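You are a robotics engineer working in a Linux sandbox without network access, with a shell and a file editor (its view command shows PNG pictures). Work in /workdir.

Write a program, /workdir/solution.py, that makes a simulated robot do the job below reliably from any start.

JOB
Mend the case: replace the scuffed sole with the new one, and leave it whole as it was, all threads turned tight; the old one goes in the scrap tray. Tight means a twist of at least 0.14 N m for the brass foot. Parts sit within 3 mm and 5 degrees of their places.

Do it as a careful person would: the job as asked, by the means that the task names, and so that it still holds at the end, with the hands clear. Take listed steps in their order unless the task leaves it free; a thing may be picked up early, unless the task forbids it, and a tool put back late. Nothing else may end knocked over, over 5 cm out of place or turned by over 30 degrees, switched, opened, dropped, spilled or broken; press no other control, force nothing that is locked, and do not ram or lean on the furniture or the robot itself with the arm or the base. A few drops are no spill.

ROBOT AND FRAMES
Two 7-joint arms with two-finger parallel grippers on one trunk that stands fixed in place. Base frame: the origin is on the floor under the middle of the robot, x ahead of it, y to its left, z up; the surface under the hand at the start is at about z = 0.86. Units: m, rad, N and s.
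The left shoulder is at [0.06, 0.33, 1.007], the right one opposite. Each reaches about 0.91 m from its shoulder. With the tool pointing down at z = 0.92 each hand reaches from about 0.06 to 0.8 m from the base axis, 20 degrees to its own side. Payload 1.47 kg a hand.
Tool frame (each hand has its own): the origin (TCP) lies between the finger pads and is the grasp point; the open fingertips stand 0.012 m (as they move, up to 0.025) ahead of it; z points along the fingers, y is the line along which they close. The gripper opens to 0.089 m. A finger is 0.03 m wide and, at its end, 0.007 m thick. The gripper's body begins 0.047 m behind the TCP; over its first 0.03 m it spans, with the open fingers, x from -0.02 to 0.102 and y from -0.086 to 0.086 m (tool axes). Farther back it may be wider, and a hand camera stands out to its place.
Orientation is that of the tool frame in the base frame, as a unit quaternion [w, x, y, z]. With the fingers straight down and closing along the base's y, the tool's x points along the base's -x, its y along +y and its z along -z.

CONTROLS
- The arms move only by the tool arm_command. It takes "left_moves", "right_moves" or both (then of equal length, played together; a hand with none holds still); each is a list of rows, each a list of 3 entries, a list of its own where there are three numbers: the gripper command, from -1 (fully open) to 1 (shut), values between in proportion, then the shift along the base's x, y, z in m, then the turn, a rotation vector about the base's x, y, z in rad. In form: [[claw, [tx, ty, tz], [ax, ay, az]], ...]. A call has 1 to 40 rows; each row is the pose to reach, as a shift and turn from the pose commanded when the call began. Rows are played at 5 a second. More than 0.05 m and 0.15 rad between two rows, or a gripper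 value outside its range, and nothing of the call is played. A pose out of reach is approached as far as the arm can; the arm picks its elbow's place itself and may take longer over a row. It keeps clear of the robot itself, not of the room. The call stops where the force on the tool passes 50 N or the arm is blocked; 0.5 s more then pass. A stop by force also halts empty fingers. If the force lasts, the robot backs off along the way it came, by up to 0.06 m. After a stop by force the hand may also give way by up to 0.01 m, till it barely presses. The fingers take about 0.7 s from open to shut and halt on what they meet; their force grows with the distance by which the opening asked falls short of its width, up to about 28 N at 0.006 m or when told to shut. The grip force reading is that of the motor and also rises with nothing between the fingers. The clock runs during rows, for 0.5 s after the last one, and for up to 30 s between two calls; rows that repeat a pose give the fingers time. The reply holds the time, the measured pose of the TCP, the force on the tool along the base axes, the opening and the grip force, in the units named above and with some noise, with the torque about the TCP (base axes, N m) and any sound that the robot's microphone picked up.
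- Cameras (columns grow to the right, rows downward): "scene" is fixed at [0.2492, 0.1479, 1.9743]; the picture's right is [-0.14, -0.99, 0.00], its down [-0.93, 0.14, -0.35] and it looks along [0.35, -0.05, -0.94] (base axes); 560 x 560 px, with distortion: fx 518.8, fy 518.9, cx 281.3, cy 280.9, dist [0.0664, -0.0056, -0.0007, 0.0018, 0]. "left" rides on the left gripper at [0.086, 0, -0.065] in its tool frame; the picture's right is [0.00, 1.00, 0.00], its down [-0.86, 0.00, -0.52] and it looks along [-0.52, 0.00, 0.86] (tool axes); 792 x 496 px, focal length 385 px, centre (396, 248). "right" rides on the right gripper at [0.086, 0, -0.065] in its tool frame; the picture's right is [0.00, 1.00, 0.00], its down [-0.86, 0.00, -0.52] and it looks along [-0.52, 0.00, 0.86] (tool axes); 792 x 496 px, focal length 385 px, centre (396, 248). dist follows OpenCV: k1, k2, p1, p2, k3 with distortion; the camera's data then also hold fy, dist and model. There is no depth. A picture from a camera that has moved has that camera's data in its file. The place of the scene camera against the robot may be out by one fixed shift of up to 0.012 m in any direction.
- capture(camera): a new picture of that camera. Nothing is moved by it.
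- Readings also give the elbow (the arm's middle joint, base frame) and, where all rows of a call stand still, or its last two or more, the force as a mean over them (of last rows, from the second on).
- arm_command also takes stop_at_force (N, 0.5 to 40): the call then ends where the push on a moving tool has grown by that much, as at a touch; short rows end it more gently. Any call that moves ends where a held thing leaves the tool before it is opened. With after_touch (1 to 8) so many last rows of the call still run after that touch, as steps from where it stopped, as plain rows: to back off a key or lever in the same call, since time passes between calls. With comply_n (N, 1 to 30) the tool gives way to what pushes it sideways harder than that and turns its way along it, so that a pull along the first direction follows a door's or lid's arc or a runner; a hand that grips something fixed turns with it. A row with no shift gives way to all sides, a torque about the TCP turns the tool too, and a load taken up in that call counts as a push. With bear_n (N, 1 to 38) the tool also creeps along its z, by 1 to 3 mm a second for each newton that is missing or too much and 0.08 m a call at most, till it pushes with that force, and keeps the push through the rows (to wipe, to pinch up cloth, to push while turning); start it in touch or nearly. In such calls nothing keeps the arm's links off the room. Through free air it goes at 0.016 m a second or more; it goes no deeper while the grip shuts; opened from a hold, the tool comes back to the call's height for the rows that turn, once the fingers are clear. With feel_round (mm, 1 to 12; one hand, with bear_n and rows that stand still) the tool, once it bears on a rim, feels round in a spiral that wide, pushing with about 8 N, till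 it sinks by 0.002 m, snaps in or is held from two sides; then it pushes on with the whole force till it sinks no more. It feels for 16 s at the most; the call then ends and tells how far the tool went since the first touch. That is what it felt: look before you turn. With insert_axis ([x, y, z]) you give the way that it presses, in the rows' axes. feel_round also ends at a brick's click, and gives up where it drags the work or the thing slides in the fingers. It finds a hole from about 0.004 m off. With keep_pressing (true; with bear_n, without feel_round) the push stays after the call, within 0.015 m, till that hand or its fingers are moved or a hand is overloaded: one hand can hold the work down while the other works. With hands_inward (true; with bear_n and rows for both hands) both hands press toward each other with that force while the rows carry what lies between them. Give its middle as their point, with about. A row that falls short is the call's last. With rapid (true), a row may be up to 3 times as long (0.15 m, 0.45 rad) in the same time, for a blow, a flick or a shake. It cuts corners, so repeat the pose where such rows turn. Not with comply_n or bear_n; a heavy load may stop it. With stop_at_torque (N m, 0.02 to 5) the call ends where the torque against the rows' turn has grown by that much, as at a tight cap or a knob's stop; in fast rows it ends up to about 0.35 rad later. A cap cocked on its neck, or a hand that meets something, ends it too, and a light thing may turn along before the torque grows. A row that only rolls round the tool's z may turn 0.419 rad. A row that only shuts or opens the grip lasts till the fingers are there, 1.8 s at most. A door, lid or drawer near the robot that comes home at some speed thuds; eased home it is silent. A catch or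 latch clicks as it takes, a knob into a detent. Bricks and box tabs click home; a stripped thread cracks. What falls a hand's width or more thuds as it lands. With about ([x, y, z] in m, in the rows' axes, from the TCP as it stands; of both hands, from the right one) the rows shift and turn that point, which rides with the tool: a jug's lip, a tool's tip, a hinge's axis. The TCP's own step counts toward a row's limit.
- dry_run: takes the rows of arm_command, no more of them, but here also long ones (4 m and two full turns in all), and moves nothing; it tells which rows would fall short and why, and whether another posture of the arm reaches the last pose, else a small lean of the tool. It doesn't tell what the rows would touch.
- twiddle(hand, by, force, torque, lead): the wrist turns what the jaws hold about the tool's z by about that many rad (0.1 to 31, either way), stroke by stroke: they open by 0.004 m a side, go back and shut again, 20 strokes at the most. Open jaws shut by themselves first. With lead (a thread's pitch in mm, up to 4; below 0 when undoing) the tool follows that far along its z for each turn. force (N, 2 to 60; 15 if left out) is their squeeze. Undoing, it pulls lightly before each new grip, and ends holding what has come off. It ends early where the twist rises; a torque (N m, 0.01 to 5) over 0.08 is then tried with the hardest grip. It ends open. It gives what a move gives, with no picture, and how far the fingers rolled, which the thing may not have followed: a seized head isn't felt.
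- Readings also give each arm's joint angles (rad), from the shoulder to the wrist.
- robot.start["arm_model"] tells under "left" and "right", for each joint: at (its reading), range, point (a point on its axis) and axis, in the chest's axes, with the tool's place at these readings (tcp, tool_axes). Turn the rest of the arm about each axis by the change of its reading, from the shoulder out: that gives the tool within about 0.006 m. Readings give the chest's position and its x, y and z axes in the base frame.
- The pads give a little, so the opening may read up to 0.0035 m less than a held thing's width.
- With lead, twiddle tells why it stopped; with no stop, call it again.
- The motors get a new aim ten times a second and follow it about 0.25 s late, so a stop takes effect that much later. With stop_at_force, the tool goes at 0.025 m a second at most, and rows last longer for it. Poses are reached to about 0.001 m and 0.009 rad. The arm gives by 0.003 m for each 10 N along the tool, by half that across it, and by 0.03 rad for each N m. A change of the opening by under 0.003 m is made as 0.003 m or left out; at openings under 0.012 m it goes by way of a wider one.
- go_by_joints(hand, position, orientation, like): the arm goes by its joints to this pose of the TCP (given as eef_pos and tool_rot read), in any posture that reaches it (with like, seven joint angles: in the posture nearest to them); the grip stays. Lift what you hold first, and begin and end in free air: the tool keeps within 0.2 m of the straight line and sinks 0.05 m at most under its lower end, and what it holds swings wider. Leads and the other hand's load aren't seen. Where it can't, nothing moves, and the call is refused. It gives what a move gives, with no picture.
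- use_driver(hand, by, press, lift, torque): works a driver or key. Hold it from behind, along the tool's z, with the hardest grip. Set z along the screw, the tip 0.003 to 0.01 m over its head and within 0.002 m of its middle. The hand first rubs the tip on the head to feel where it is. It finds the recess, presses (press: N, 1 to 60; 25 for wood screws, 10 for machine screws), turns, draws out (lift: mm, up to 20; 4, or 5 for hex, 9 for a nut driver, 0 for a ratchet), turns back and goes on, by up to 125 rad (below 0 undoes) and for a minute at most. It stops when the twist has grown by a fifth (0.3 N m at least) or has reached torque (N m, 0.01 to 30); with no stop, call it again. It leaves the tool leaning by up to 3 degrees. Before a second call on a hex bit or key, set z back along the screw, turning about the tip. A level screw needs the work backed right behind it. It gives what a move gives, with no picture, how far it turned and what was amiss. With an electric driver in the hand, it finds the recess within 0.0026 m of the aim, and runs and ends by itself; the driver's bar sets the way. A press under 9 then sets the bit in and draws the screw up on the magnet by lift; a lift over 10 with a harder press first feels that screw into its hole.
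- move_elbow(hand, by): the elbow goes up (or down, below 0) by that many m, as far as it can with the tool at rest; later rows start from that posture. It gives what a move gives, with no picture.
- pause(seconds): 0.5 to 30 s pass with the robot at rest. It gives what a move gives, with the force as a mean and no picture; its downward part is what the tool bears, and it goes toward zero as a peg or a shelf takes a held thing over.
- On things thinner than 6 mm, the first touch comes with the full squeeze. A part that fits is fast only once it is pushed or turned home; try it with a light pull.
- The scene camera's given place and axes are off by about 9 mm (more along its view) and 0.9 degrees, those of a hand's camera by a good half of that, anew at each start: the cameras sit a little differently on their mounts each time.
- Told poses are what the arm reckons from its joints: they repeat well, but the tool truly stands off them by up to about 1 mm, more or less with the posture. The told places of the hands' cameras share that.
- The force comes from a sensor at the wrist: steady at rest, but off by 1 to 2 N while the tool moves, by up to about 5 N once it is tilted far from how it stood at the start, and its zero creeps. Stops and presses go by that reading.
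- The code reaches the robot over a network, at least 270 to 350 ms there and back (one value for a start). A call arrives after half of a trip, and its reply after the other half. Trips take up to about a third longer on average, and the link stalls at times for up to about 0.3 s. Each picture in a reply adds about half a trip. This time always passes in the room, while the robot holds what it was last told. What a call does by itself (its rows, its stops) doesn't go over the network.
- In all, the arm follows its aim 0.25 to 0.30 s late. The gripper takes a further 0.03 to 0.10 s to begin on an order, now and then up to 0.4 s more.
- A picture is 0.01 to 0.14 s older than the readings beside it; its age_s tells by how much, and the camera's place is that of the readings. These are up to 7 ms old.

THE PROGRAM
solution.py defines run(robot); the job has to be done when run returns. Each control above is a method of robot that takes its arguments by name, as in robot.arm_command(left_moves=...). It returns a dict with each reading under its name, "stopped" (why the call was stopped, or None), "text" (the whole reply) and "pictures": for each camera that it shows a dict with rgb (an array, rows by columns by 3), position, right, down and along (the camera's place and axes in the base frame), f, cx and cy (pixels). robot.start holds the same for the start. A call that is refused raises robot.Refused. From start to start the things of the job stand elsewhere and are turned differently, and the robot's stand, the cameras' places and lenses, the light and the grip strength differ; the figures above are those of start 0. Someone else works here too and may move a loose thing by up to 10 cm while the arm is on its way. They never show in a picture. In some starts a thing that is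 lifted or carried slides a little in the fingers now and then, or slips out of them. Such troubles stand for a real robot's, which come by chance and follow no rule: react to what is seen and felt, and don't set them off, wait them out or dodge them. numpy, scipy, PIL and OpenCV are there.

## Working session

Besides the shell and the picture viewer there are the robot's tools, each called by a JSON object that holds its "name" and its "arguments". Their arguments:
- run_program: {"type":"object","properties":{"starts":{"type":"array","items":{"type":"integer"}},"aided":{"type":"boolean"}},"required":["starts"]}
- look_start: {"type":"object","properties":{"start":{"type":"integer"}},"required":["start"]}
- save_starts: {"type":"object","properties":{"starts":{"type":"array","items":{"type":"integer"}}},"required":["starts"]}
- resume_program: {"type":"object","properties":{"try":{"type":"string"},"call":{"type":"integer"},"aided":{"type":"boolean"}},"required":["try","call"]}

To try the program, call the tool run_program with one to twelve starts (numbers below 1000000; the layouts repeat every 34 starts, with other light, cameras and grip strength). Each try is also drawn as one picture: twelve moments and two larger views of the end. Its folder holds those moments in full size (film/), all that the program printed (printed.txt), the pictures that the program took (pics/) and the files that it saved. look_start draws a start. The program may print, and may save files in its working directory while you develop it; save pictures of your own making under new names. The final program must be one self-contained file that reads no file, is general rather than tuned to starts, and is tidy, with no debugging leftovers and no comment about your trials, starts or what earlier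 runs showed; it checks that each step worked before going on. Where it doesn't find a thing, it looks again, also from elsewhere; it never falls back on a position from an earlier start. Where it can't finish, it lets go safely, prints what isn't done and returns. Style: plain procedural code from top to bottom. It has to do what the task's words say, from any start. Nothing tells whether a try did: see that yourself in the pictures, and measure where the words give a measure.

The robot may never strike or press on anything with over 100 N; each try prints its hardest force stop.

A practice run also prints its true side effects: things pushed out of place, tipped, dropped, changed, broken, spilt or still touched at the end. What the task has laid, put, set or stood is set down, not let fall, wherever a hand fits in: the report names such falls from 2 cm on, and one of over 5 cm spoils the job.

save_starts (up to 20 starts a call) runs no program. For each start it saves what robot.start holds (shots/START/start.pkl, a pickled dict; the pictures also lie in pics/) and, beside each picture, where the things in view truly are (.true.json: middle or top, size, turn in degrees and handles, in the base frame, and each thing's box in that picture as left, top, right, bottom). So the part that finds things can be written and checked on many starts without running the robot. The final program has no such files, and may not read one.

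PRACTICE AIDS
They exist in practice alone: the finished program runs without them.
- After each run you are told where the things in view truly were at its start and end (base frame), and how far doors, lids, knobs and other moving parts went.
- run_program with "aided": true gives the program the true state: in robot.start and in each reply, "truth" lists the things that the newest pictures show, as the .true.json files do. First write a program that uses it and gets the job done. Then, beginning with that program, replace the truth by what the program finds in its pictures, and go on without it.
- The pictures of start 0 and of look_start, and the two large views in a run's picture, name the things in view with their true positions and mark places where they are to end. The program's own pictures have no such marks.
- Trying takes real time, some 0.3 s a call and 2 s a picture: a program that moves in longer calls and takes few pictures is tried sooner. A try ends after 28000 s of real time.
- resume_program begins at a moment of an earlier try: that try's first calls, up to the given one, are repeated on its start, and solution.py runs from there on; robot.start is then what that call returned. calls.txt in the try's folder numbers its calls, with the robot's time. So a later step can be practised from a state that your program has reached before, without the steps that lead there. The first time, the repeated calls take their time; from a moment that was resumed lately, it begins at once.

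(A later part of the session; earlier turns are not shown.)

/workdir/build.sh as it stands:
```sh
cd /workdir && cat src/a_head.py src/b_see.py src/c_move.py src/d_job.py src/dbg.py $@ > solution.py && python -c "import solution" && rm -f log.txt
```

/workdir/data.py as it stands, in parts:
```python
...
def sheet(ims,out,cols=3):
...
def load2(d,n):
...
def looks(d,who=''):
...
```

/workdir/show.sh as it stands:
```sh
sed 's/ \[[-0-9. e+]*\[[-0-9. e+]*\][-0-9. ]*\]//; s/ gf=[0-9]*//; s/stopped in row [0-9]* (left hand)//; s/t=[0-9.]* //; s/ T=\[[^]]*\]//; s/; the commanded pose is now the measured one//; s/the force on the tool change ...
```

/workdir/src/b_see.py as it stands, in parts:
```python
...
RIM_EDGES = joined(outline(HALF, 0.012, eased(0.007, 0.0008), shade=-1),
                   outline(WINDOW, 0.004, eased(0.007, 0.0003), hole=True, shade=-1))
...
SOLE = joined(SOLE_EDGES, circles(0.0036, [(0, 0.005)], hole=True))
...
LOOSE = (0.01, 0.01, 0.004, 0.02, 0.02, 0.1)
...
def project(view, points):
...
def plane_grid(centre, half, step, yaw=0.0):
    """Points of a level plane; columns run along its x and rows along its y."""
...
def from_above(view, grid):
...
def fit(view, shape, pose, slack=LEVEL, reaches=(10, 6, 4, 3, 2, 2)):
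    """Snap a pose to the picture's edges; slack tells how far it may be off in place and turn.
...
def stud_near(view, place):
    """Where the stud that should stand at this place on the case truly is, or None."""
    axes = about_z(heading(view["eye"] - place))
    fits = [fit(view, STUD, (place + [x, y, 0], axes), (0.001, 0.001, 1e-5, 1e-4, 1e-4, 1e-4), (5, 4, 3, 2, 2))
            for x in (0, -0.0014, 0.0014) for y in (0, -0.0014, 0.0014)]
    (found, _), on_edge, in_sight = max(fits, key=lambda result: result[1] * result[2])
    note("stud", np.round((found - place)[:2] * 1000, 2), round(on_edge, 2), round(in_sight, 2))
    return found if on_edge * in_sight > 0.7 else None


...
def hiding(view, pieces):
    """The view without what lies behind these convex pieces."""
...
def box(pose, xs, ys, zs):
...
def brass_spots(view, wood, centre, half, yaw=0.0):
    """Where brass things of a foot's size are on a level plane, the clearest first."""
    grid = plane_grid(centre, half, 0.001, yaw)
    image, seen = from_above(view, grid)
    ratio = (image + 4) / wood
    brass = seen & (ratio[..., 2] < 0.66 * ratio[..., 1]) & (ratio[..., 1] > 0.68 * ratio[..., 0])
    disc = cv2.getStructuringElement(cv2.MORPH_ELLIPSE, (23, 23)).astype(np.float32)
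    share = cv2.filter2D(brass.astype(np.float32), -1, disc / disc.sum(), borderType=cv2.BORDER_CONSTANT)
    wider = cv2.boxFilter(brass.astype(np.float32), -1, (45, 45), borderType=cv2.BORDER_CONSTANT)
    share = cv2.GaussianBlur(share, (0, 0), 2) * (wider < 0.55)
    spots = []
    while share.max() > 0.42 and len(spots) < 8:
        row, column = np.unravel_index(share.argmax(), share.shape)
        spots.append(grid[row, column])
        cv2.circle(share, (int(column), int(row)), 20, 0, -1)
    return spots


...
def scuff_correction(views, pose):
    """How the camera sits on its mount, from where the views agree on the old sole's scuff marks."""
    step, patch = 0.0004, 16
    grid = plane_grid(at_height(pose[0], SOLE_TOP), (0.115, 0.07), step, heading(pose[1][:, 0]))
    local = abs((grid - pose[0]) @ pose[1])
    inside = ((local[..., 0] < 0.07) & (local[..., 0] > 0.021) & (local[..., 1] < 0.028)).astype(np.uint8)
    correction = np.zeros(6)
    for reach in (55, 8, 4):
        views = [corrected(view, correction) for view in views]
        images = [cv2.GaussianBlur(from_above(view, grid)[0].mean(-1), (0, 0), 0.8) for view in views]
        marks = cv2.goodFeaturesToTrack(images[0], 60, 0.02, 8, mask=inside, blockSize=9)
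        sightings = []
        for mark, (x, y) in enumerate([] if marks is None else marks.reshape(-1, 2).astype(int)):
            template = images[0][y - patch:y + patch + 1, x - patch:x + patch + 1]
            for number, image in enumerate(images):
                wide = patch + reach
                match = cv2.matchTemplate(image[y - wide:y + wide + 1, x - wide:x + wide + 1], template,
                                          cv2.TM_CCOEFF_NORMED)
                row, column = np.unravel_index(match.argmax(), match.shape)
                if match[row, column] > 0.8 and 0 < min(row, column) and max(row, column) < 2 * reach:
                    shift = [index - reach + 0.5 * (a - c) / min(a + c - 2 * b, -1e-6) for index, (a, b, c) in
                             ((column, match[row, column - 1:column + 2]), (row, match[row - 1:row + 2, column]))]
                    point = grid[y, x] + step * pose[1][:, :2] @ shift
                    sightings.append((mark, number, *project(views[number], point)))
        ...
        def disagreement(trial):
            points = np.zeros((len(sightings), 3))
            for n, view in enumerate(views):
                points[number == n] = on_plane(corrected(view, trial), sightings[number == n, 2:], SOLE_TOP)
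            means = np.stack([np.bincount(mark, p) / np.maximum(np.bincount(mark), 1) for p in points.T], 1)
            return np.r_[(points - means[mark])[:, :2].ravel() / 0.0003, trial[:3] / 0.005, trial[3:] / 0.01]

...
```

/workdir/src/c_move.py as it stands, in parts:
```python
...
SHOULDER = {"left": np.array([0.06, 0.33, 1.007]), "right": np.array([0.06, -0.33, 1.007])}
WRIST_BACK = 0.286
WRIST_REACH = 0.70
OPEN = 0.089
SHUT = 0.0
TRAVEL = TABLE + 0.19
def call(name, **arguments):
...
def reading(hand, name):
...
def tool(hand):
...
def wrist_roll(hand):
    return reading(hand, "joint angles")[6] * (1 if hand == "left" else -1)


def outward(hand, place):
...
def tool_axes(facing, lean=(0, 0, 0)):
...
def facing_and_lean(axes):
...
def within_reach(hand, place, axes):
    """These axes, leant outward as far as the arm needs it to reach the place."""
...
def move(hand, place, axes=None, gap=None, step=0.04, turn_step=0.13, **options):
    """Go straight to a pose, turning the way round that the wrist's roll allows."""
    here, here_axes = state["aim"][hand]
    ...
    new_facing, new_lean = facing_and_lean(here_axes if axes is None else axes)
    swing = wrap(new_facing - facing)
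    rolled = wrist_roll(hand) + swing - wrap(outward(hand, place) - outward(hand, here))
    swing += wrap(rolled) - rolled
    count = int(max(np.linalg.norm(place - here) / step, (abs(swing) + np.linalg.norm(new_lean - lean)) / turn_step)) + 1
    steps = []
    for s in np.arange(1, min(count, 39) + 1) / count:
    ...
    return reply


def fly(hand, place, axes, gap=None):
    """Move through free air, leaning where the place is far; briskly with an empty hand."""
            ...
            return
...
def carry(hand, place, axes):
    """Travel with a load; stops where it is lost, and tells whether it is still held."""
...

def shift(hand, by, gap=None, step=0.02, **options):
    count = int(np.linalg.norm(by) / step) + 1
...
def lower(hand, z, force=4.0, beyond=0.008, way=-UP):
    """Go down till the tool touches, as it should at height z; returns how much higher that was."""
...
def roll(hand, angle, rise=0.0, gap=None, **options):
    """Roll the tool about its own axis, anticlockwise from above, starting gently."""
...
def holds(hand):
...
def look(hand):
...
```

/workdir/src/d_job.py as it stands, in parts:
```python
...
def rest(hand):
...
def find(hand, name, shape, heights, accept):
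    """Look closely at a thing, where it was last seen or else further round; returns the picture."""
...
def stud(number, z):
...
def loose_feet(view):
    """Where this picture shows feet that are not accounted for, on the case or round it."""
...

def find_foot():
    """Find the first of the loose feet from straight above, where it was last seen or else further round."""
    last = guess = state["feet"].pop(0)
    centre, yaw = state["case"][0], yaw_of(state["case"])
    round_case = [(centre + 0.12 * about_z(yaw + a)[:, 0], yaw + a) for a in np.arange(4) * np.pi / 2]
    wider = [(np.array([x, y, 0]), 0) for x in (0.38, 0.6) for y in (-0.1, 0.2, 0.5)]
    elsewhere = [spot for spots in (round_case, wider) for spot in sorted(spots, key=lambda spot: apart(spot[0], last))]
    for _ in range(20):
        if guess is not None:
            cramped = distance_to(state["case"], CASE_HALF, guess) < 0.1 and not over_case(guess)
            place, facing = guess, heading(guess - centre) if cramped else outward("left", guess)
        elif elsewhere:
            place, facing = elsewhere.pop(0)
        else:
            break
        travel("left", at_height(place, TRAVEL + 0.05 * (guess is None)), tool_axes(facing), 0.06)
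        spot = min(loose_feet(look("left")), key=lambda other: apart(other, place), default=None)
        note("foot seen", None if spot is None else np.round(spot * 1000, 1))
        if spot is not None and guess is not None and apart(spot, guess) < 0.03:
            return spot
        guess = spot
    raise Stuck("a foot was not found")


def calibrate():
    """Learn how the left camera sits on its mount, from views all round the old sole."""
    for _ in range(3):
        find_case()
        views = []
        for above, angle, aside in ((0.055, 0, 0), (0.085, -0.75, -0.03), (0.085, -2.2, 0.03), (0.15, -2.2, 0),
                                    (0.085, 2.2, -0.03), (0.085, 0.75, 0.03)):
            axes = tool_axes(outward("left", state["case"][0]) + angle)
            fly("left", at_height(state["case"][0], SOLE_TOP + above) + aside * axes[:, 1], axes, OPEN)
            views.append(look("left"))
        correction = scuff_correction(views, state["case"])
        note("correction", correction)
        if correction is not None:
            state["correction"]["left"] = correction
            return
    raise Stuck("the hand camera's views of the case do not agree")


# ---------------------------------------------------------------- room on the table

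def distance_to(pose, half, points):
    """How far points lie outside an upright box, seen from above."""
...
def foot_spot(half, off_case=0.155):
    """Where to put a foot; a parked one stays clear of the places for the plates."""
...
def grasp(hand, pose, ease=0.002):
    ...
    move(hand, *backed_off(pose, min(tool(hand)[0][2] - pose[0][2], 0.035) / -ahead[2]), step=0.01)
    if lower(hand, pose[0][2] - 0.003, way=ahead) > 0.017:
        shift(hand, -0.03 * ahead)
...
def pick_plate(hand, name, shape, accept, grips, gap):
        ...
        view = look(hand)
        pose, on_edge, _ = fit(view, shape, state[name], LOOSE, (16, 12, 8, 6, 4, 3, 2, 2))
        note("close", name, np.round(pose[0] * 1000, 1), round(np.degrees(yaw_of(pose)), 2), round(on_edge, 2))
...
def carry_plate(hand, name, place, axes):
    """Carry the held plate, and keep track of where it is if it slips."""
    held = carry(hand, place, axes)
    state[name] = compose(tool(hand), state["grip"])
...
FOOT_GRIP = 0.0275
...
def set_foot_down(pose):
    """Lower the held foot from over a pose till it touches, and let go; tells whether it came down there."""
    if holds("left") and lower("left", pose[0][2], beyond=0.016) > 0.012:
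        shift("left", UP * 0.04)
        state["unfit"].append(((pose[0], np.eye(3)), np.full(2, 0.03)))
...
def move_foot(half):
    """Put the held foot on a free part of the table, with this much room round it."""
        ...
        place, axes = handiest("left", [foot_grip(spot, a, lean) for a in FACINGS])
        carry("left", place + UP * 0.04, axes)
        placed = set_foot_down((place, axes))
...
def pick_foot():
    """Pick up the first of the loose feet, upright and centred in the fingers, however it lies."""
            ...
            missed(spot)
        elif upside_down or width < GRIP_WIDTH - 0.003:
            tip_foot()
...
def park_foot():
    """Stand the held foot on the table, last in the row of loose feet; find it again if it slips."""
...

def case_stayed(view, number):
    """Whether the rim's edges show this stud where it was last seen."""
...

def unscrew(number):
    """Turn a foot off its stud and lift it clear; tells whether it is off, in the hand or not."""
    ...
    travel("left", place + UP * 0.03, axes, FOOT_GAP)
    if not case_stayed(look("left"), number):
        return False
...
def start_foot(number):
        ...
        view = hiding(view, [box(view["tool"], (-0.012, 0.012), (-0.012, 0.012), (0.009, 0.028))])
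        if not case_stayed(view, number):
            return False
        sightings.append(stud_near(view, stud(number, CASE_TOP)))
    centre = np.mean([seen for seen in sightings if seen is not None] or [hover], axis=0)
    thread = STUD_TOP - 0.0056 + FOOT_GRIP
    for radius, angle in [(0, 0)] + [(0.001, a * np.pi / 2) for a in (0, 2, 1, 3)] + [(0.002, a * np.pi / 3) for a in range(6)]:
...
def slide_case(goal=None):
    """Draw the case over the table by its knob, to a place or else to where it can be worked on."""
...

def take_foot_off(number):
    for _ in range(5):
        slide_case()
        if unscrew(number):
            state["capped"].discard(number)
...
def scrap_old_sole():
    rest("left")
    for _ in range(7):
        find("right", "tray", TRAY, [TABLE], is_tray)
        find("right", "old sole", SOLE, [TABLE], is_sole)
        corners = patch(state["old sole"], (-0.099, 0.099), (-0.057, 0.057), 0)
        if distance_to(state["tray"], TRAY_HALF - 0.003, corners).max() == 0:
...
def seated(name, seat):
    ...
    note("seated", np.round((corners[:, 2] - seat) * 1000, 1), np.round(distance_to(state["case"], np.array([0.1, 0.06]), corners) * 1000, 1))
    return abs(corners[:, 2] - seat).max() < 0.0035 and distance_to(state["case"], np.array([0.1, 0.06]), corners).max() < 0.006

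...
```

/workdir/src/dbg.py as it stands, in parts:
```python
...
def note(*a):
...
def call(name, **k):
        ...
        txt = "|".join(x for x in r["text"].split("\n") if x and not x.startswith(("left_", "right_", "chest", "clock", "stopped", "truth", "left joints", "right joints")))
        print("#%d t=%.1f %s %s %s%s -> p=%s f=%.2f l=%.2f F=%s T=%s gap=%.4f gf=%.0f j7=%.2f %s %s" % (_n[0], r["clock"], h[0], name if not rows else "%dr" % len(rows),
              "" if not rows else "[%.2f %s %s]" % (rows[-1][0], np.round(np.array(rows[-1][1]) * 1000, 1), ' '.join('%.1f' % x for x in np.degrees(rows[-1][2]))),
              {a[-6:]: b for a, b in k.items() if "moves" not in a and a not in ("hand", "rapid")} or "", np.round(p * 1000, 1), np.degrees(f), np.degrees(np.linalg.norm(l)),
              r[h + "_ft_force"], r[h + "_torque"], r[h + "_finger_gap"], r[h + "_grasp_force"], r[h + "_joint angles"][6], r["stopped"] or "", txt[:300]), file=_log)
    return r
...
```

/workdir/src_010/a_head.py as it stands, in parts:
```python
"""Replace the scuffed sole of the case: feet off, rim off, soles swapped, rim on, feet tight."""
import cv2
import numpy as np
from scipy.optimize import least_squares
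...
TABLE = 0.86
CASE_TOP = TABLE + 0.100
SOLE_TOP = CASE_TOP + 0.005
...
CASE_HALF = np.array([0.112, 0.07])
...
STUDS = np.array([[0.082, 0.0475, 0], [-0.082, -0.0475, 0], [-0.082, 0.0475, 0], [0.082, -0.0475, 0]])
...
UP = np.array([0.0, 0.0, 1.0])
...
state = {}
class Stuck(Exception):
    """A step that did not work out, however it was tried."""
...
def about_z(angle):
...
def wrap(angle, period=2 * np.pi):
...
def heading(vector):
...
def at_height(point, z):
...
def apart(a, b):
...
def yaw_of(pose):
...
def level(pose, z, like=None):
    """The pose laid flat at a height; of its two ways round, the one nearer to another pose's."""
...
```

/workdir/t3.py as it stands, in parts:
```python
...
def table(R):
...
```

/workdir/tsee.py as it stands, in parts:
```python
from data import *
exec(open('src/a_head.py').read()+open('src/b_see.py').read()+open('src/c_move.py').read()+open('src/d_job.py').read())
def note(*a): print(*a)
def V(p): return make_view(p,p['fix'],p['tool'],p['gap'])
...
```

View /workdir/pics/a.png

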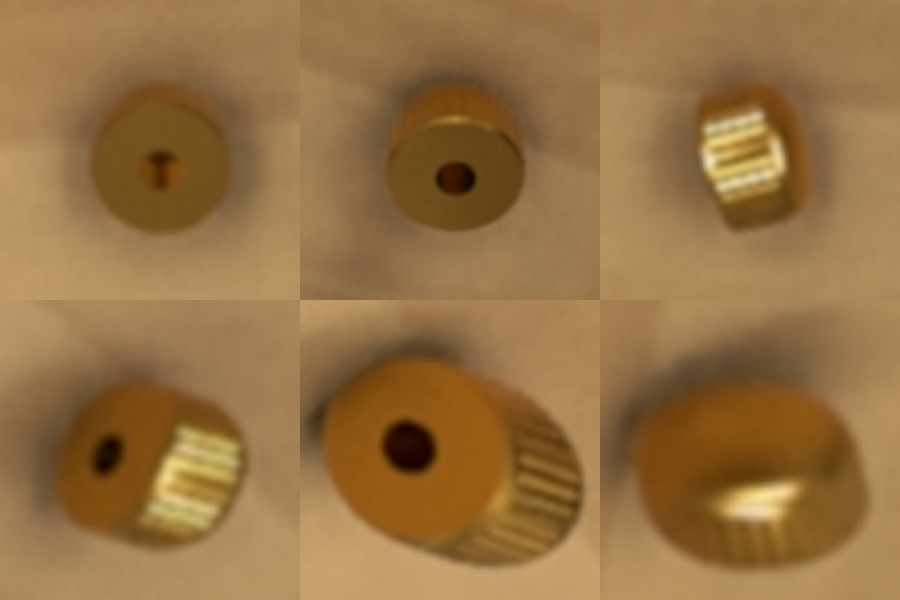

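```bash
cd /workdir && L=runs/012_start15/log.txt; a=$(grep -n "out of reach" $L | head -1 | cut -d: -f1); sed -n "$((a-12)),$((a+6))p" $L | sed 's/left hand out of reach, approached as far as the arm can//; s/(1 is at the shoulder)//' | sh show.sh 170; echo; grep -h "seated\|case under" runs/012_*/log.txt | awk '/case under/{print; next} /seated \[ *-?[0-9]\./{print}' | paste - - | cut -c1-130 | head -24; grep -h "short" runs/012_*/log.txt | grep "\[" | awk '{printf "%.1f ", $2*1000}'; echo; grep -h -B1 "twiddle" runs/012_*/log.txt | grep turned | awk '{printf "%.1f ", $2}'
```

```text
#282 l 3r -> p=[306.  361.4 936.3] f=89.84 l=0.16 F=[0.3, 0.2, -0.3] gap=0.0360 j7=2.43  
#283 look left look<pick_plate<pick_rim
     close rim [355.9 343.5 860. ] 90.02 0.98
#284 l 3r -> p=[306.3 361.2 921.7] f=89.84 l=0.16 F=[0.4, 0.2, -0.3] gap=0.0360 j7=2.42  
#285 l 14r{'_force': 4.0} -> p=[307.3 361.6 884.4] f=89.84 l=0.16 F=[0.3, 0.2, 0.0] gap=0.0360 j7=2.42 : TOUCH
#286 l 2r -> p=[307.1 361.4 886.6] f=89.84 l=0.26 F=[0.2, 0.2, -0.5] gap=0.0360 j7=2.42  
#287 l 2r -> p=[307.1 361.5 886.6] f=89.84 l=0.16 F=[0.1, 0.3, -0.6] gap=0.0224 j7=2.42  
#288 l 13r{'_force': 9} -> p=[306.3 361.8 921.1] f=89.84 l=0.16 F=[0.5, 0.1, -1.4] gap=0.0224 j7=2.42  
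<< pick_rim True  foot 285 115 868 -72/0; foot 520 550 868 26/0; foot 335 530 868 20/0; foot 400 530 868 5/0; scu 730 -270 878 -94/0
>> fit_over_studs
#289 l 5r -> p=[ 305.9  361.4 1050.6] f=89.84 l=0.16 F=[0.3, 0.2, -1.5] gap=0.0224 j7=2.43  
#290 l 40r -> p=[ 439.8  121.  1063.7] f=165.18 l=0.16 F=[0.5, 0.3, -1.4] gap=0.0228 j7=-1.90  the left forearm leant on something, up to 10 N
#291 l 10r -> p=[ 467.3   66.2 1066.4] f=101.93 l=0.11 F=[0.5, 0.2, -1.3] gap=0.0228 j7=-3.06  : row 10 (row 10: joint 1, 7 at its end ; short by 0.003 m and 0.052 rad)
#292 look left look<fit_over_studs<g
     in hand [ 0.34 -0.24 -0.86] [0.9  0.19 0.23] 0.92
     case under [1.37 0.11 0.  ] -0.01 0.97 0.39
#293 l 4r -> p=[ 467.9   69.3 1054.8] f=101.45 l=0.11 F=[0.3, 0.3, -1.2] gap=0.0228 j7=-3.06  : row 1 (row 1: joint 7 at its end ; short by 0.006 m and 0.017 rad)
#294 look left look<fit_over_studs<g
     in hand [-0.05  0.08 -0.13] [-0.03 -0.07 -0.02] 0.91

     case under [-0.11 -0.01  0.  ] 0.01 1.0 0.41	     seated [ 1.8  0.8  0.8 -0.2] [1.  1.2 0.  0.4]
     case under [ 0.06  0.28 -0.  ] -0.14 0.98 0.31	     seated [ 0.9  0.7 -0.1 -0.2] [0.  0.2 0.2 0.5]
     case under [ 0.02 -0.19  0.  ] -0.03 1.0 0.4	     seated [2.4 1.5 2.9 2. ] [1.  0.9 0.4 0. ]
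     case under [0.79 0.48 0.  ] -0.08 0.96 0.31	     seated [0.8 0.6 0.7 0.4] [1.3 0.5 1.1 0. ]
     case under [ 0.01  0.51 -0.  ] -0.02 0.9 0.4	     seated [1.7 0.6 1.5 0.4] [0.5 0.  0.9 0.8]
     case under [ 0.32 -0.55 -0.  ] -0.71 0.89 0.29	     seated [-0.1 -0.5 -0.5 -0.9] [0.  0.2 0.4 0.5]
     case under [ 0.17 -0.05 -0.  ] 0.02 1.0 0.4	     seated [1.8 1.7 1.3 1.2] [1.  1.  0.1 0. ]
     case under [1.37 0.11 0.  ] -0.01 0.97 0.39	     case under [ 1.07 -0.17  0.  ] 0.02 0.97 0.42
     case under [ 1.44 -0.05  0.  ] 0.04 0.94 0.44	     case under [0.1  0.72 0.  ] -0.01 0.96 0.32
     seated [0.1 0.1 0.9 0.9] [0.9 0.  0.8 0.3]	     case under [-0.2   0.11  0.  ] 0.06 0.9 0.4
     seated [ 1.   0.8 -0.4 -0.5] [0.9 0.  0.6 0.1]	     case under [ 0.88 -0.7  -0.  ] -0.15 0.89 0.3
     seated [-0.8 -0.5 -1.  -0.8] [1.1 1.  0.1 0. ]	     case under [-0.28  0.15 -0.  ] 0.02 0.98 0.42
     seated [3.1 1.4 3.  1.3] [0.8 0.  1.3 0.4]	     case under [-0.09  0.64 -0.  ] -0.02 0.96 0.34
     seated [-0.   0.1 -0.4 -0.3] [0.  0.2 0.1 0.4]	     case under [-0.23  0.17 -0.  ] 0.0 0.9 0.4
     seated [ 2.1  0.3  1.4 -0.3] [0.5 1.  0.  0.6]	     case under [ 0.85 -1.98 -0.  ] -0.37 0.96 0.29
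     seated [-1.5 -1.  -1.6 -1.1] [0.5 0.2 0.6 0. ]	     case under [-0.15 -0.03 -0.  ] 0.02 0.98 0.4
     seated [ 0.1 -0.   1.2  1.1] [1.6 1.8 0.  0.6]	     case under [-0.    0.44  0.  ] -0.05 0.98 0.28
     seated [1.  0.7 0.4 0.1] [0.  0.1 0.3 0.6]	     case under [ 0.23 -0.08 -0.  ] -0.01 1.0 0.39
     seated [0.  0.4 0.2 0.6] [0.  0.5 0.2 0.5]	     case under [0.95 1.05 0.  ] -0.29 1.0 0.31
     seated [0.2 0.6 0.5 0.9] [2.5 0.  2.3 0.3]	     case under [-0.62 -0.41 -0.  ] -0.01 0.91 0.39
     seated [0.8 1.6 1.7 2.5] [0.  0.3 0.4 0.7]	     case under [ 1.1   0.44 -0.  ] -0.3 0.96 0.29
     seated [-0.4 -0.  -1.3 -1. ] [1.4 1.2 0.1 0. ]	
-1.3 -1.5 -1.8 -1.3 -1.4 -1.3 -1.3 2.3 3.3 -1.4 -1.7 -1.6 -1.6 -1.5 0.0 0.0 0.0 0.0 0.0 0.0 0.0 0.0 0.0 0.0 0.0 0.0 0.0 0.0 0.0 0.0 0.0 0.0 0.0 0.0 0.0 0.0 0.0 0.0 0.0 0.0 0.0 0.0 0.0 0.0 0.0 0.0 0.0 0.0 0.0 0.0 0.0 0.0 0.0 0.0 0.0 0.0 0.0 0.0 0.0 0.0 0.0 0.0 0.0 0.0 0.0 0.0 0.0 0.0 0.0 0.0 0.0 0.0 0.0 0.0 -1.2 -1.9 -1.6 -1.6 -2.0 -1.8 -2.0 -2.5 -0.7 2.7 7.5 2.8 7.7 7.8 7.6 7.6 7.7 2.6 7.2 7.6 -1.5 1.6 -1.3 3.3 3.2 3.1 3.1 3.2 3.2 3.1 3.1 3.0 -2.0 3.2 3.1 3.3 3.3 3.3 3.4 3.1 3.1 3.0 -2.1 -1.1 -1.5 -1.6 -1.1 -1.1 -1.7 -1.8 0.0 -1.1 -1.1 -1.3 -2.1 -1.6 
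```

```bash
cd /workdir && for d in runs/012_*; do echo "== $d"; grep "^     \(stud\|short.*\[\|over stud\)\|>> start_foot" $d/log.txt | awk '/>> start_foot/{on=1; printf "\n"; next} on && /over stud/{next} on && /stud/{sub(/ *stud/,"");printf "%s |",$0} on && /short/{sub(/ *short /,""); printf " %.1f", $1*1000; if ($1<0.0022) {$1=""; printf "@%s", $0}}' | tr -s ' ' | grep -v "^$"; echo; done | grep -v "^$" | cut -c1-150; grep -c "leant" runs/012*/log.txt | tr '\n' ' '
```

```text
== runs/012_start0
 [1.17 0.31] 0.85 1.0 | [1.4 1.74] 0.92 1.0 | -1.3@ [-0.48 0.07]
 [0.35 0.46] 0.78 1.0 | [0.91 1.31] 0.9 1.0 | -1.5@ [0.03 0.18]
 [0.3 0.16] 0.87 0.98 | [1.04 1.8 ] 1.0 1.0 | -1.8@ [0. 0.41]
 [ 0.23 -0.7 ] 0.82 1.0 | [1.06 1.86] 0.92 1.0 | -1.3@ [0.31 0.32]
== runs/012_start1
 [-1.37 -0.65] 0.82 0.98 | [-0.28 1.11] 1.0 0.9 | -1.4@ [-0.3 -0.38]
 [-1.98 -0.82] 0.82 1.0 | [-0.59 1.3 ] 0.97 0.88 | -1.3@ [-0.24 -0.64]
 [-2.22 -0.4 ] 0.85 1.0 | [-0.78 1.62] 1.0 0.8 | -1.3@ [-0.33 0.24]
 [-1.09 -1.25] 0.92 1.0 | [0.16 1.02] 0.92 0.95 | 2.3 3.3 -1.4@ [-0.49 -0.39]
== runs/012_start10
 [-0.12 -0.16] 0.85 1.0 | [0.16 1.54] 0.9 1.0 | -1.7@ [0.2 0.03]
 [-0.57 -0.09] 0.7 1.0 | [0.17 1.83] 1.0 1.0 | -1.6@ [ 0.02 -0.53]
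 [-0.64 -0.14] 0.88 1.0 | [0.26 1.89] 1.0 1.0 | -1.6@ [-0.31 -0.13]
 [-0.13 0.18] 0.82 1.0 | [0.4 1.74] 0.9 1.0 | -1.5@ [-0.12 0.58]
== runs/012_start11
== runs/012_start12
== runs/012_start15
 [ 0.48 -0.14] 1.0 0.85 | [1.34 1.85] 1.0 1.0 | -1.2@ [0.16 0.28]
 [0.3 0.22] 0.85 1.0 | [1.36 1.93] 1.0 1.0 | -1.9@ [0.4 0.25]
 [-1.5 -1.34] 0.7 1.0 | [0.98 1.76] 1.0 1.0 | -1.6@ [ 0.11 -0.04]
 [ 0.49 -0.62] 0.92 1.0 | [1.26 1.35] 0.95 1.0 | -1.6@ [0.01 0.44]
== runs/012_start2
 [-0.62 -0.9 ] 0.92 1.0 | [0.31 1.61] 1.0 1.0 | -2.0@ [-0.16 0.19]
 [-1.19 -0.47] 0.82 1.0 | [0.33 1.63] 1.0 1.0 | -1.8@ [0.18 0.31]
 [-1.15 -0.28] 0.88 1.0 | [-0.16 1.44] 1.0 1.0 | -2.0@ [0.09 0.72]
 [-0.82 -0.85] 0.9 1.0 | [0.11 1.95] 0.9 1.0 | -2.5@ [-0.15 0.6 ]
== runs/012_start22
 [-0. 0.36] 0.88 1.0 | [0.66 1.98] 1.0 1.0 | -0.7@ [-0.46 -0.12]
 [-1.87 -0.8 ] 0.75 1.0 | [-0.82 1.05] 1.0 1.0 | 2.7 7.5 2.8 7.7 7.8 7.6 7.6 7.7 2.6 7.2 7.6
 [-1.43 -0.06] 0.82 1.0 | [-0.56 1.14] 1.0 1.0 | -1.5@ [-0.53 -0.15]
 [-1.64 0.46] 0.7 1.0 | [-0.84 1.82] 1.0 1.0 | 1.6@ [-0.25 -0.56]
 [-0.16 -1. ] 0.9 1.0 | [0.8 1. ] 0.92 1.0 | -1.3@ [ 0.02 -0.23]
== runs/012_start3
 [ 0.22 -1.7 ] 0.45 1.0 | [0.92 1.27] 0.88 1.0 | 3.3 3.2 3.1 3.1 3.2 3.2 3.1 3.1 3.0 -2.0@ [-1.37 -1.32]
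 [-1.95 -2.1 ] 0.62 1.0 | [-0.63 0.97] 1.0 1.0 | 3.2 3.1 3.3 3.3 3.3 3.4 3.1 3.1 3.0 -2.1@ [-1.11 -1.88]
 [-2.12 -1.86] 0.75 1.0 | [-0.66 1.42] 0.95 1.0 | -1.1@ [-0.52 -0.09]
 [-1.29 -1.81] 0.78 1.0 | [-0.83 1.49] 0.78 1.0 | -1.5@ [ 0.08 -0.42]
== runs/012_start5
 [-0.04 -0.54] 0.88 1.0 | [0.3 0.41] 1.0 1.0 | -1.6@ [0.05 0.12]
 [-0.38 -0.94] 0.82 1.0 | [ 0.06 -0.11] 1.0 1.0 | -1.1@ [-0.17 -0.37]
 [-0.38 -1.59] 0.88 1.0 | [ 0.54 -0.29] 1.0 1.0 | -1.1@ [0.27 0.07]
 [-1.09 -1.41] 0.95 1.0 | [-0.6 0.23] 0.92 1.0 | -1.7@ [-0.53 0.23]
== runs/012_start6
 [-1.16 -1.29] 0.88 1.0 | [-0.46 0.67] 0.95 1.0 | -1.8@ [0.11 0.06]
 [-0.93 -1.64] 0.82 1.0 | [0.19 0.27] 1.0 1.0 | 0.0@ [-0.44 -0.07]
 [-0.93 -1.26] 0.85 1.0 | [0.21 0.22] 1.0 1.0 | -1.1@ [-0.1 -0.38]
 [ 0.12 -2.26] 0.82 1.0 | [ 0.9 -0.15] 0.88 1.0 | -1.1@ [-0.08 -0.27]
== runs/012_start8
 [-1.03 -1.42] 0.78 1.0 | [0.14 2.66] 0.75 1.0 | -1.3@ [0.1 0.31]
 [-0.52 -0.84] 0.75 1.0 | [0.95 2.09] 0.95 1.0 | -2.1@ [0.01 0.26]
 [-0.86 -0.73] 0.68 1.0 | [0.3 1.18] 1.0 1.0 | -1.6@ [-0.54 0.17]
runs/012_start0/log.txt:0 runs/012_start1/log.txt:0 runs/012_start10/log.txt:0 runs/012_start11/log.txt:0 runs/012_start12/log.txt:0 runs/012_start15/log.txt:1 runs/012_start2/log.txt:0 runs/012_start22/log.txt:0 runs/012_start3/log.txt:0 runs/012_start5/log.txt:0 runs/012_start6/log.txt:0 runs/012_start8/log.txt:0 
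```

```bash
cd /workdir && python - <<'E'
p='src/b_see.py'; s=open(p).read()
a=s.index('    disc = cv2.getStructuringElement'); b=s.index('    spots = []\n')
s=s[:a]+'''    discs = [cv2.getStructuringElement(cv2.MORPH_ELLIPSE, (size, size)) for size in (2, 13, 21)]
    brass = cv2.morphologyEx(brass.astype(np.uint8), cv2.MORPH_OPEN, discs[0])
    glint = seen & (ratio[..., 1] > 1.15) & (cv2.morphologyEx(brass, cv2.MORPH_CLOSE, discs[1]) > 0)
    brass = (brass | glint).astype(np.float32)
    share = cv2.filter2D(brass, -1, discs[2] / discs[2].sum(), borderType=cv2.BORDER_CONSTANT)
    wider = cv2.boxFilter(brass, -1, (45, 45), borderType=cv2.BORDER_CONSTANT)
    share = cv2.GaussianBlur(share, (0, 0), 2) * (wider < 0.55)
'''+s[b:]
s=s.replace("while share.max() > 0.42 and len(spots) < 8:","while share.max() > 0.36 and len(spots) < 8:")
open(p,'w').write(s)
E
cat > t7.py <<'E'
from tsee import *
import sys,time
import tsee
from multiprocessing import Pool
def job(d):
  out=[];ok=0
  tsee.note=lambda *a:None
  for n in looks(d):
    p=load2(d,n)
    if p['hand']!='left' or 'calib' in p['who'] or p.get('case') is None or not any(w in p['who'] for w in('find<','find_foot','look<pick_foot')): continue
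    v=V(p); TT=[x for x in p['truth'] if x['name']=='brass foot']; T=[np.array(x['centre']) for x in TT]
    state.update(case=p['case'],wood=p['wood'],feet=[],capped=set()); state['no foot']=[]
    L=loose_feet(v)
    hits=[min([apart(s,c) for c in T] or [1]) for s in L]; ok+=sum(h<.012 for h in hits)
    vv=hiding(v,[box(state["case"], (-0.114, 0.114), (-0.072, 0.072), (-0.1, 0.012))])
    def sees(c):
        u=project(v,c+np.array([[.011,0,0],[-.011,0,0],[0,.011,0],[0,-.011,0]])).astype(int); m=(v if c[2]>.95 else vv)['clear']
        return all(5<a<786 and 5<b<490 and m[b,a] for a,b in u) and apart(c,v['tool'][0])<0.2
    miss=[(*np.round(c*1000).astype(int).tolist(),x.get('tilt')) for c,x in zip(T,TT) if sees(c) and min([apart(s,c) for s in L] or [1])>0.012]
    false=[tuple(np.round(s*1000).astype(int).tolist()) for s,h in zip(L,hits) if h>0.012 and min([apart(s,f) for f in p['state']['feet']] or [1])>0.012]
    if miss or false: out.append(' '.join(map(str,(d[-2:],n,p['who'][5:20],'miss',*miss,'false',*false))))
  return out+['%s ok %d'%(d,ok)]
for o in Pool(6).map(job,sys.argv[1:]): print('\n'.join(o[-7:]))
E
nproc; time python t7.py runs/012_* 2>&1 | cut -c1-160 | tail -60
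```

```text
2
runs/012_start0 ok 62
t1 278 find<put_rim_on miss false (264, 469, 860)
runs/012_start1 ok 63
10 200 find<find_case miss false (360, 368, 860)
10 248 find<find_case miss false (360, 368, 860)
10 289 find<put_new_so miss false (361, 366, 860)
10 293 find<find_case miss false (361, 368, 860)
10 318 find<put_rim_on miss false (361, 366, 860)
10 320 find<find_case miss false (361, 368, 860)
runs/012_start10 ok 63
runs/012_start11 ok 26
12 11 find<find_case miss false (503, -18, 860) (463, 246, 860)
12 13 find<find_case miss (579, 216, 980, 0) (604, 54, 980, 0) false (592, 48, 965) (565, 221, 965)
12 25 find<find_case miss (516, 239, 980, 0) (541, 76, 980, 0) false (499, 244, 965) (528, 70, 965)
12 27 find<find_case miss (516, 239, 980, 0) (541, 76, 980, 0) false (501, 244, 965) (528, 70, 965)
12 119 find<find_case miss false (346, 436, 860)
runs/012_start12 ok 22
runs/012_start15 ok 76
t2 41 find<find_case miss false (525, 389, 860)
t2 78 find<find_case miss false (527, 387, 860)
t2 115 find<find_case miss false (526, 387, 860)
t2 152 find<find_case miss false (526, 386, 860)
t2 189 find<find_case miss false (526, 387, 860)
t2 300 find<put_rim_on miss false (344, 366, 860)
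runs/012_start2 ok 97
22 242 find<put_new_so miss false (382, 499, 860)
22 341 pick_foot<g miss false (253, 488, 860)
runs/012_start22 ok 57
t3 286 find<find_case miss false (324, 370, 860)
t3 306 find<put_rim_on miss false (326, 369, 860)
t3 308 find<find_case miss false (324, 370, 860)
t3 313 pick_foot<g miss false (234, 162, 860)
t3 381 find<find_case miss false (324, 369, 860)
t3 454 find<find_case miss false (322, 369, 860)
runs/012_start3 ok 79
runs/012_start5 ok 63
t6 208 find<find_case miss false (413, 386, 860)
t6 256 find<find_case miss false (410, 385, 860)
t6 280 find<find_case miss false (412, 386, 860)
t6 300 find<put_rim_on miss false (415, 386, 860)
t6 302 find<find_case miss false (413, 386, 860)
t6 307 pick_foot<g miss false (314, 399, 860)
runs/012_start6 ok 74
t8 350 find<put_rim_on miss (306, 525, 868, 0) false
t8 412 find<find_case miss false (385, 277, 860)
t8 414 find_foot<pick_ miss false (383, 277, 860) (311, 520, 860)
t8 416 find_foot<pick_ miss false (384, 276, 860) (313, 518, 860)
runs/012_start8 ok 71
real	0m56.797s
user	1m38.222s
sys	0m3.077s
```

```bash
cd /workdir && cat > crop.py <<'E'
from tsee import *
import sys
ims=[]
for a in sys.argv[1:]:
    d,n,x,y=a.split(','); p=load2('runs/'+d,int(n)); v=V(p); c=np.array([int(x)/1000,int(y)/1000,.87])
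    g=plane_grid(c,(.04,.04),.0004); im=np.clip(from_above(v,g)[0],0,255).astype(np.uint8).copy()
    cv2.putText(im,a[4:],(2,12),0,0.4,(255,255,255),1); ims.append(im)
sheet(ims,'pics/a.png',4)
E
python crop.py 012_start10,200,360,368 012_start1,278,264,469 012_start22,341,253,488 012_start3,286,324,370 012_start3,313,234,162 012_start6,208,413,386 012_start8,414,383,277 012_start8,414,311,520
```

```text
(no output)
```

View /workdir/pics/a.png

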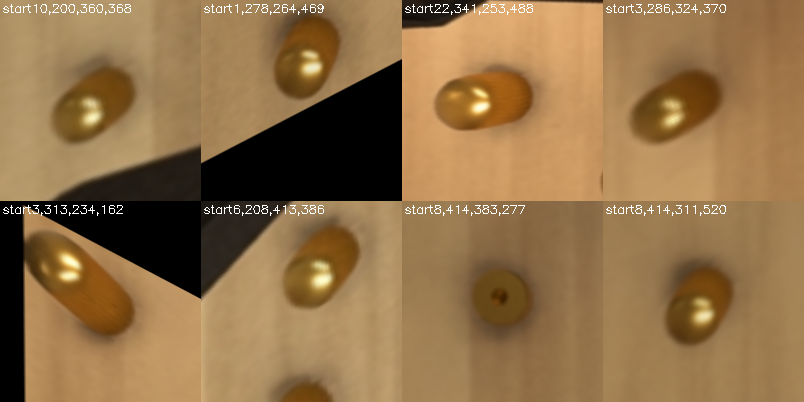

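```bash
cd /workdir && python - <<'E'
p='src/c_move.py'; s=open(p).read()
s=s.replace('''    swing = wrap(new_facing - facing)
    rolled = wrist_roll(hand) + swing - wrap(outward(hand, place) - outward(hand, here))
    swing += wrap(rolled) - rolled
''','''    swing = wrap(new_facing - facing)
    twist = wrist_roll(hand) + wrap(facing - outward(hand, here) - wrist_roll(hand))
    twist += swing - wrap(outward(hand, place) - outward(hand, here))
    swing += wrap(twist) - twist
''')
s=s.replace('''    return reading(hand, "joint angles")[6] * (1 if hand == "left" else -1)''','''    return reading(hand, "joint angles")[6] * SIDE[hand]''')
s=s.replace('''WRIST_BACK =''','''SIDE = {"left": 1, "right": -1}
WRIST_BACK =''')
a=s.index('def fly('); b=s.index('def shift(')
s=s[:a]+'''def unwind(hand, limit):
    """Bring an arm whose joints have wound up back to its plain posture, well above the table."""
    joints = reading(hand, "joint angles")
    if max(abs(joints[2]), abs(joints[4])) < limit:
        return
    place, axes = tool(hand)
    place = at_height(place, max(place[2], TRAVEL + 0.045))
    axes = within_reach(hand, place, axes)
    move(hand, place, axes)
    twist = wrap(facing_and_lean(axes)[0] - outward(hand, place))
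    with suppress(state["robot"].Refused):
        call("go_by_joints", hand=hand, position=place.tolist(),
             orientation=np.roll(Rotation.from_matrix(axes).as_quat(), 1).tolist(),
             like=[-SIDE[hand] * float(outward(hand, place)), 0, 0, 1.5, 0, 1.5, SIDE[hand] * float(twist)])


def fly(hand, place, axes, gap=None):
    """Move through free air, leaning where the place is far; briskly with an empty hand."""
    loaded = holds(hand)
    pace = {} if loaded else {"step": 0.08, "turn_step": 0.33, "rapid": True}
    for _ in range(3):
        move(hand, place, within_reach(hand, place, axes), gap, **pace)
        if np.linalg.norm(tool(hand)[0] - place) < 0.008 or holds(hand) != loaded:
            return
        unwind(hand, 0.5)
    raise Stuck(f"the {hand} hand did not get to {np.round(place, 2)}")


def travel(hand, place, axes, gap=SHUT):
    """Go to a place over the top of everything on the table.

    With a load, stop where it is lost; tells whether it is still held."""
    here, here_axes = tool(hand)
    route = [(at_height(here, TRAVEL), here_axes)] * bool(here[2] < TRAVEL - 0.015)
    route += [(at_height(place, TRAVEL), axes)] * bool(place[2] < TRAVEL) + [(place, axes)]
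    for leg, pose in enumerate(route):
        if gap == SHUT and not holds(hand):
            break
        if leg:
            unwind(hand, 2.0 if gap == SHUT else 1.0)
        fly(hand, *pose, gap)
    return holds(hand)


'''+s[b:]
open(p,'w').write(s)

p='src/a_head.py'; s=open(p).read()
s=s.replace('import cv2\n','from contextlib import suppress\n\nimport cv2\n')
open(p,'w').write(s)

p='src/b_see.py'; s=open(p).read()
s=s.replace('''    """Where the stud that should stand at this place on the case truly is, or None."""''','''    """Where the stud that should stand at this place on the case truly is, as far as the picture tells."""''')
s=s.replace("return found if on_edge * in_sight > 0.7 else None","return found if on_edge * in_sight > 0.55 else place")
s=s.replace('''    step, patch = 0.0004, 16
    grid = plane_grid(at_height(pose[0], SOLE_TOP), (0.115, 0.07), step, heading(pose[1][:, 0]))''','''    step, size, top = 0.0004, 16, pose[0][2] + 0.005
    grid = plane_grid(at_height(pose[0], top), (0.115, 0.07), step, yaw_of(pose))''')
s=s.replace("template = images[0][y - patch:y + patch + 1, x - patch:x + patch + 1]","template = images[0][y - size:y + size + 1, x - size:x + size + 1]").replace("wide = patch + reach","wide = size + reach").replace("sightings[number == n, 2:], SOLE_TOP)","sightings[number == n, 2:], top)")
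open(p,'w').write(s)

p='src/d_job.py'; s=open(p).read()
s=s.replace('carry(hand, place, axes)','travel(hand, place, axes)').replace('carry("left"','travel("left"')
a=s.index('def find_foot('); b=s.index('# ---------------------------------------------------------------- room on the table')
s=s[:a]+'''def find_foot():
    """Find the first of the loose feet from straight above, where it was last seen or else further round."""
    last = state["feet"].pop(0)
    centre, yaw = state["case"][0], yaw_of(state["case"])
    round_case = [(centre + 0.12 * about_z(yaw + a)[:, 0], yaw + a) for a in np.arange(4) * np.pi / 2]
    wider = [(np.array([x, y, 0]), 0) for x in (0.36, 0.6) for y in (-0.1, 0.22, 0.54)]
    elsewhere = [spot for spots in (round_case, wider) for spot in sorted(spots, key=lambda spot: apart(spot[0], last))]
    guesses, noticed = [last], []
    while guesses or elsewhere:
        guess = guesses.pop(0) if guesses else None
        if guess is None:
            place, facing = elsewhere.pop(0)
        elif distance_to(state["case"], CASE_HALF, guess) < 0.1:
            place, facing = guess, heading(guess - centre)
        else:
            place, facing = guess, outward("left", guess)
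        travel("left", at_height(place, TRAVEL + 0.05 * (guess is None)), tool_axes(facing), 0.06)
        for spot in sorted(loose_feet(look("left")), key=lambda other: apart(other, place)):
            note("foot seen", np.round(spot * 1000, 1))
            if guess is not None and apart(spot, guess) < 0.03:
                return spot
            if all(apart(spot, other) > 0.02 for other in noticed):
                guesses.append(spot)
                noticed.append(spot)
    raise Stuck("a foot was not found")


def calibrate(hand, sole, lowest):
    """Learn how a hand's camera sits on its mount, from views all round the old sole; tells whether they agree."""
    views = []
    for above, angle, aside in ((0, 0, 0), (0.03, -0.75, -0.03), (0.03, -2.2, 0.03), (0.095, -2.2, 0),
                                (0.03, 2.2, -0.03), (0.03, 0.75, 0.03)):
        axes = tool_axes(outward(hand, sole[0]) + angle)
        fly(hand, sole[0] + UP * (lowest + above) + aside * axes[:, 1], axes, OPEN)
        views.append(look(hand))
    correction = scuff_correction(views, sole)
    note("correction", correction)
    if correction is not None:
        state["correction"][hand] = correction
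    return correction is not None


'''+s[b:]
s=s.replace("pose, on_edge, _ = fit(view, shape, state[name], LOOSE, (16, 12, 8, 6, 4, 3, 2, 2))",
'''pose, on_edge, _ = max((fit(view, shape, state[name], LOOSE, (*wide, 16, 12, 8, 6, 4, 3, 2, 2))
                                for wide in ((), (30, 22), (50, 40, 30, 22))), key=lambda result: result[1])''')
s=s.replace("if lower(hand, pose[0][2] - 0.003, way=ahead) > 0.017:","if lower(hand, pose[0][2] - 0.003, beyond=0.012, way=ahead) > 0.017:")
s=s.replace('''    if holds("left") and lower("left", pose[0][2], beyond=0.016) > 0.012:
''','''    if holds("left") and lower("left", pose[0][2], beyond=0.016) > 0.012 and holds("left"):
''')
s=s.replace('''        elif upside_down or width''','''        elif tool("left")[0][2] > TABLE + FOOT_GRIP + 0.0015:
            move_foot(0.05)
        elif upside_down or width''')
a=s.index('def case_stayed('); b=s.index('def unscrew(')
s=s[:a]+'''def stud_by_rim(view, number):
    """Where the rim's edges put this stud, or None if that is not where it was last seen."""
    pose, on_edge, in_sight = fit(view, RIM_EDGES, level(state["case"], SOLE_TOP), (0.001, 0.001, 1e-5, 1e-4, 1e-4, 0.01), (8, 6, 4, 3, 2))
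    place = at_height(pose[0] + pose[1] @ STUDS[number], CASE_TOP)
    note("over stud", np.round((place - stud(number, 0))[:2] * 1000, 2), round(on_edge, 2), round(in_sight, 2))
    return place if on_edge > 0.45 and apart(place, stud(number, 0)) < 0.004 else None


'''+s[b:]
s=s.replace('''    if not case_stayed(look("left"), number):''','''    if stud_by_rim(look("left"), number) is None:''')
s=s.replace('''        if not case_stayed(view, number):
            return False
        sightings.append(stud_near(view, stud(number, CASE_TOP)))
    centre = np.mean([seen for seen in sightings if seen is not None] or [hover], axis=0)
''','''        place = stud_by_rim(view, number)
        if place is None:
            return False
        sightings.append(stud_near(view, place))
    centre = np.mean(sightings, axis=0)
''')
s=s.replace("abs(corners[:, 2] - seat).max() < 0.0035","abs(corners[:, 2] - seat).max() < 0.006")
s=s.replace('''    rest("left")
    for _ in range(7):
        find("right", "tray"''','''    rest("left")
    find("right", "old sole", SOLE, [TABLE], is_sole)
    calibrate("right", level(state["old sole"], TABLE), 0.095)
    for _ in range(7):
        find("right", "tray"''')
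s=s.replace('''        calibrate()
''','''        calibrate_left()
''')
s=s.replace('''def take_foot_off(number):''','''def calibrate_left():
    for _ in range(3):
        slide_case()
        if calibrate("left", state["case"], 0.06):
            return
    raise Stuck("the hand camera's views of the case do not agree")


def take_foot_off(number):''')
s=s.replace('''        slide_case()
        calibrate_left()''','''        calibrate_left()''')
open(p,'w').write(s)

p='src/dbg.py'; s=open(p).read()
s=s.replace("gf=%.0f j7=%.2f %s %s","gf=%.0f j=%s %s %s").replace('r[h + "_joint angles"][6]','",".join("%.1f" % x for x in r[h + "_joint angles"])')
s=s.replace('if "moves" not in a and a not in ("hand", "rapid")','if "moves" not in a and a not in ("hand", "rapid", "position", "orientation", "like")')
open(p,'w').write(s)
E
cat > src/x2.py <<'E'


def _true_feet():
    return [(np.round(np.array(x["centre"]) * 1000).astype(int).tolist(), x.get("tilt")) for x in state["truth"] if x["name"] == "brass foot"]


_run = run
_take = take_foot_off
def take_foot_off(number):
    _take(number)
    if number < 1:
        return
    rng = np.random.default_rng(int(state["case"][0][0] * 1e6))
    pick_foot()
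    for trial in range(7):
        home = at_height(foot_spot(0.02), TRAVEL)
        goal = stud(rng.integers(4), TRAVEL)
        s = rng.uniform(0.25, 1.0)
        travel("left", home, tool_axes(outward("left", home) + rng.uniform(-1.5, 1.5)))
        if holds("left"):
            way = s * (goal - home); count = int(np.linalg.norm(way) / 0.035) + 1
            rows = [[1.0 if k < count - 1 else 0.2, [float(v) for v in way * k / count], [0, 0, 0]] for k in range(1, count + 1)]
            call("arm_command", left_moves=rows); state["gap"]["left"] = 0.036; state["aim"]["left"] = tool("left")
        set_foot_down(tool("left"))
        t0 = state["reading"]["clock"]
        note("DROP", trial, np.round(state["feet"][0] * 1000), round(s, 2))
        pick_foot()
        note("GOT", trial, round(state["reading"]["clock"] - t0), _true_feet())
        print("got", trial, round(state["reading"]["clock"] - t0), end="; ")
        if state["reading"]["clock"] > 1100:
            break
    park_foot()
    raise Stuck("test over")
E
sh build.sh src/x2.py; python lint.py; cat > t8.py <<'E'
from tsee import *
d='runs/012_start11'
for n in looks(d,'pick_plate'):
    p=load2(d,n)
    if p['hand']!='right': continue
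    v=V(p); st=p['state']['old sole']
    print(n,[ (np.round(f[0][0]*1000).tolist(),round(f[1],2)) for f in (fit(v,SOLE,st,LOOSE,(*wide,16,12,8,6,4,3,2,2)) for wide in ((),(30,22),(50,40,30,22)))])
E
python t8.py | head -3
```

```text
shadows stud in circles
shadows tool in make_view
shadows level in edges_near
shadows shift in scuff_correction
shadows shift in play
shadows guesses in find_foot
shadows room in working_place
unused local t in call
unused _run
233 [([291.0, -174.0, 864.0], np.float64(0.38)), ([291.0, -168.0, 863.0], np.float64(0.51)), ([293.0, -162.0, 855.0], np.float64(0.35))]
241 [([294.0, -176.0, 848.0], np.float64(0.36)), ([294.0, -176.0, 848.0], np.float64(0.36)), ([294.0, -158.0, 849.0], np.float64(0.79))]
249 [([294.0, -175.0, 848.0], np.float64(0.35)), ([294.0, -175.0, 848.0], np.float64(0.35)), ([294.0, -158.0, 849.0], np.float64(0.8))]
```

```bash
cd /workdir && sed -i 's/guesses, noticed = \[last\], \[\]/leads, noticed = [last], []/; s/while guesses or elsewhere/while leads or elsewhere/; s/guess = guesses.pop(0) if guesses else None/guess = leads.pop(0) if leads else None/; s/guesses.append(spot)/leads.append(spot)/' src/d_job.py && sh build.sh src/x2.py; python lint.py | grep -v shadows
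```

```text
unused local t in call
unused _run
```

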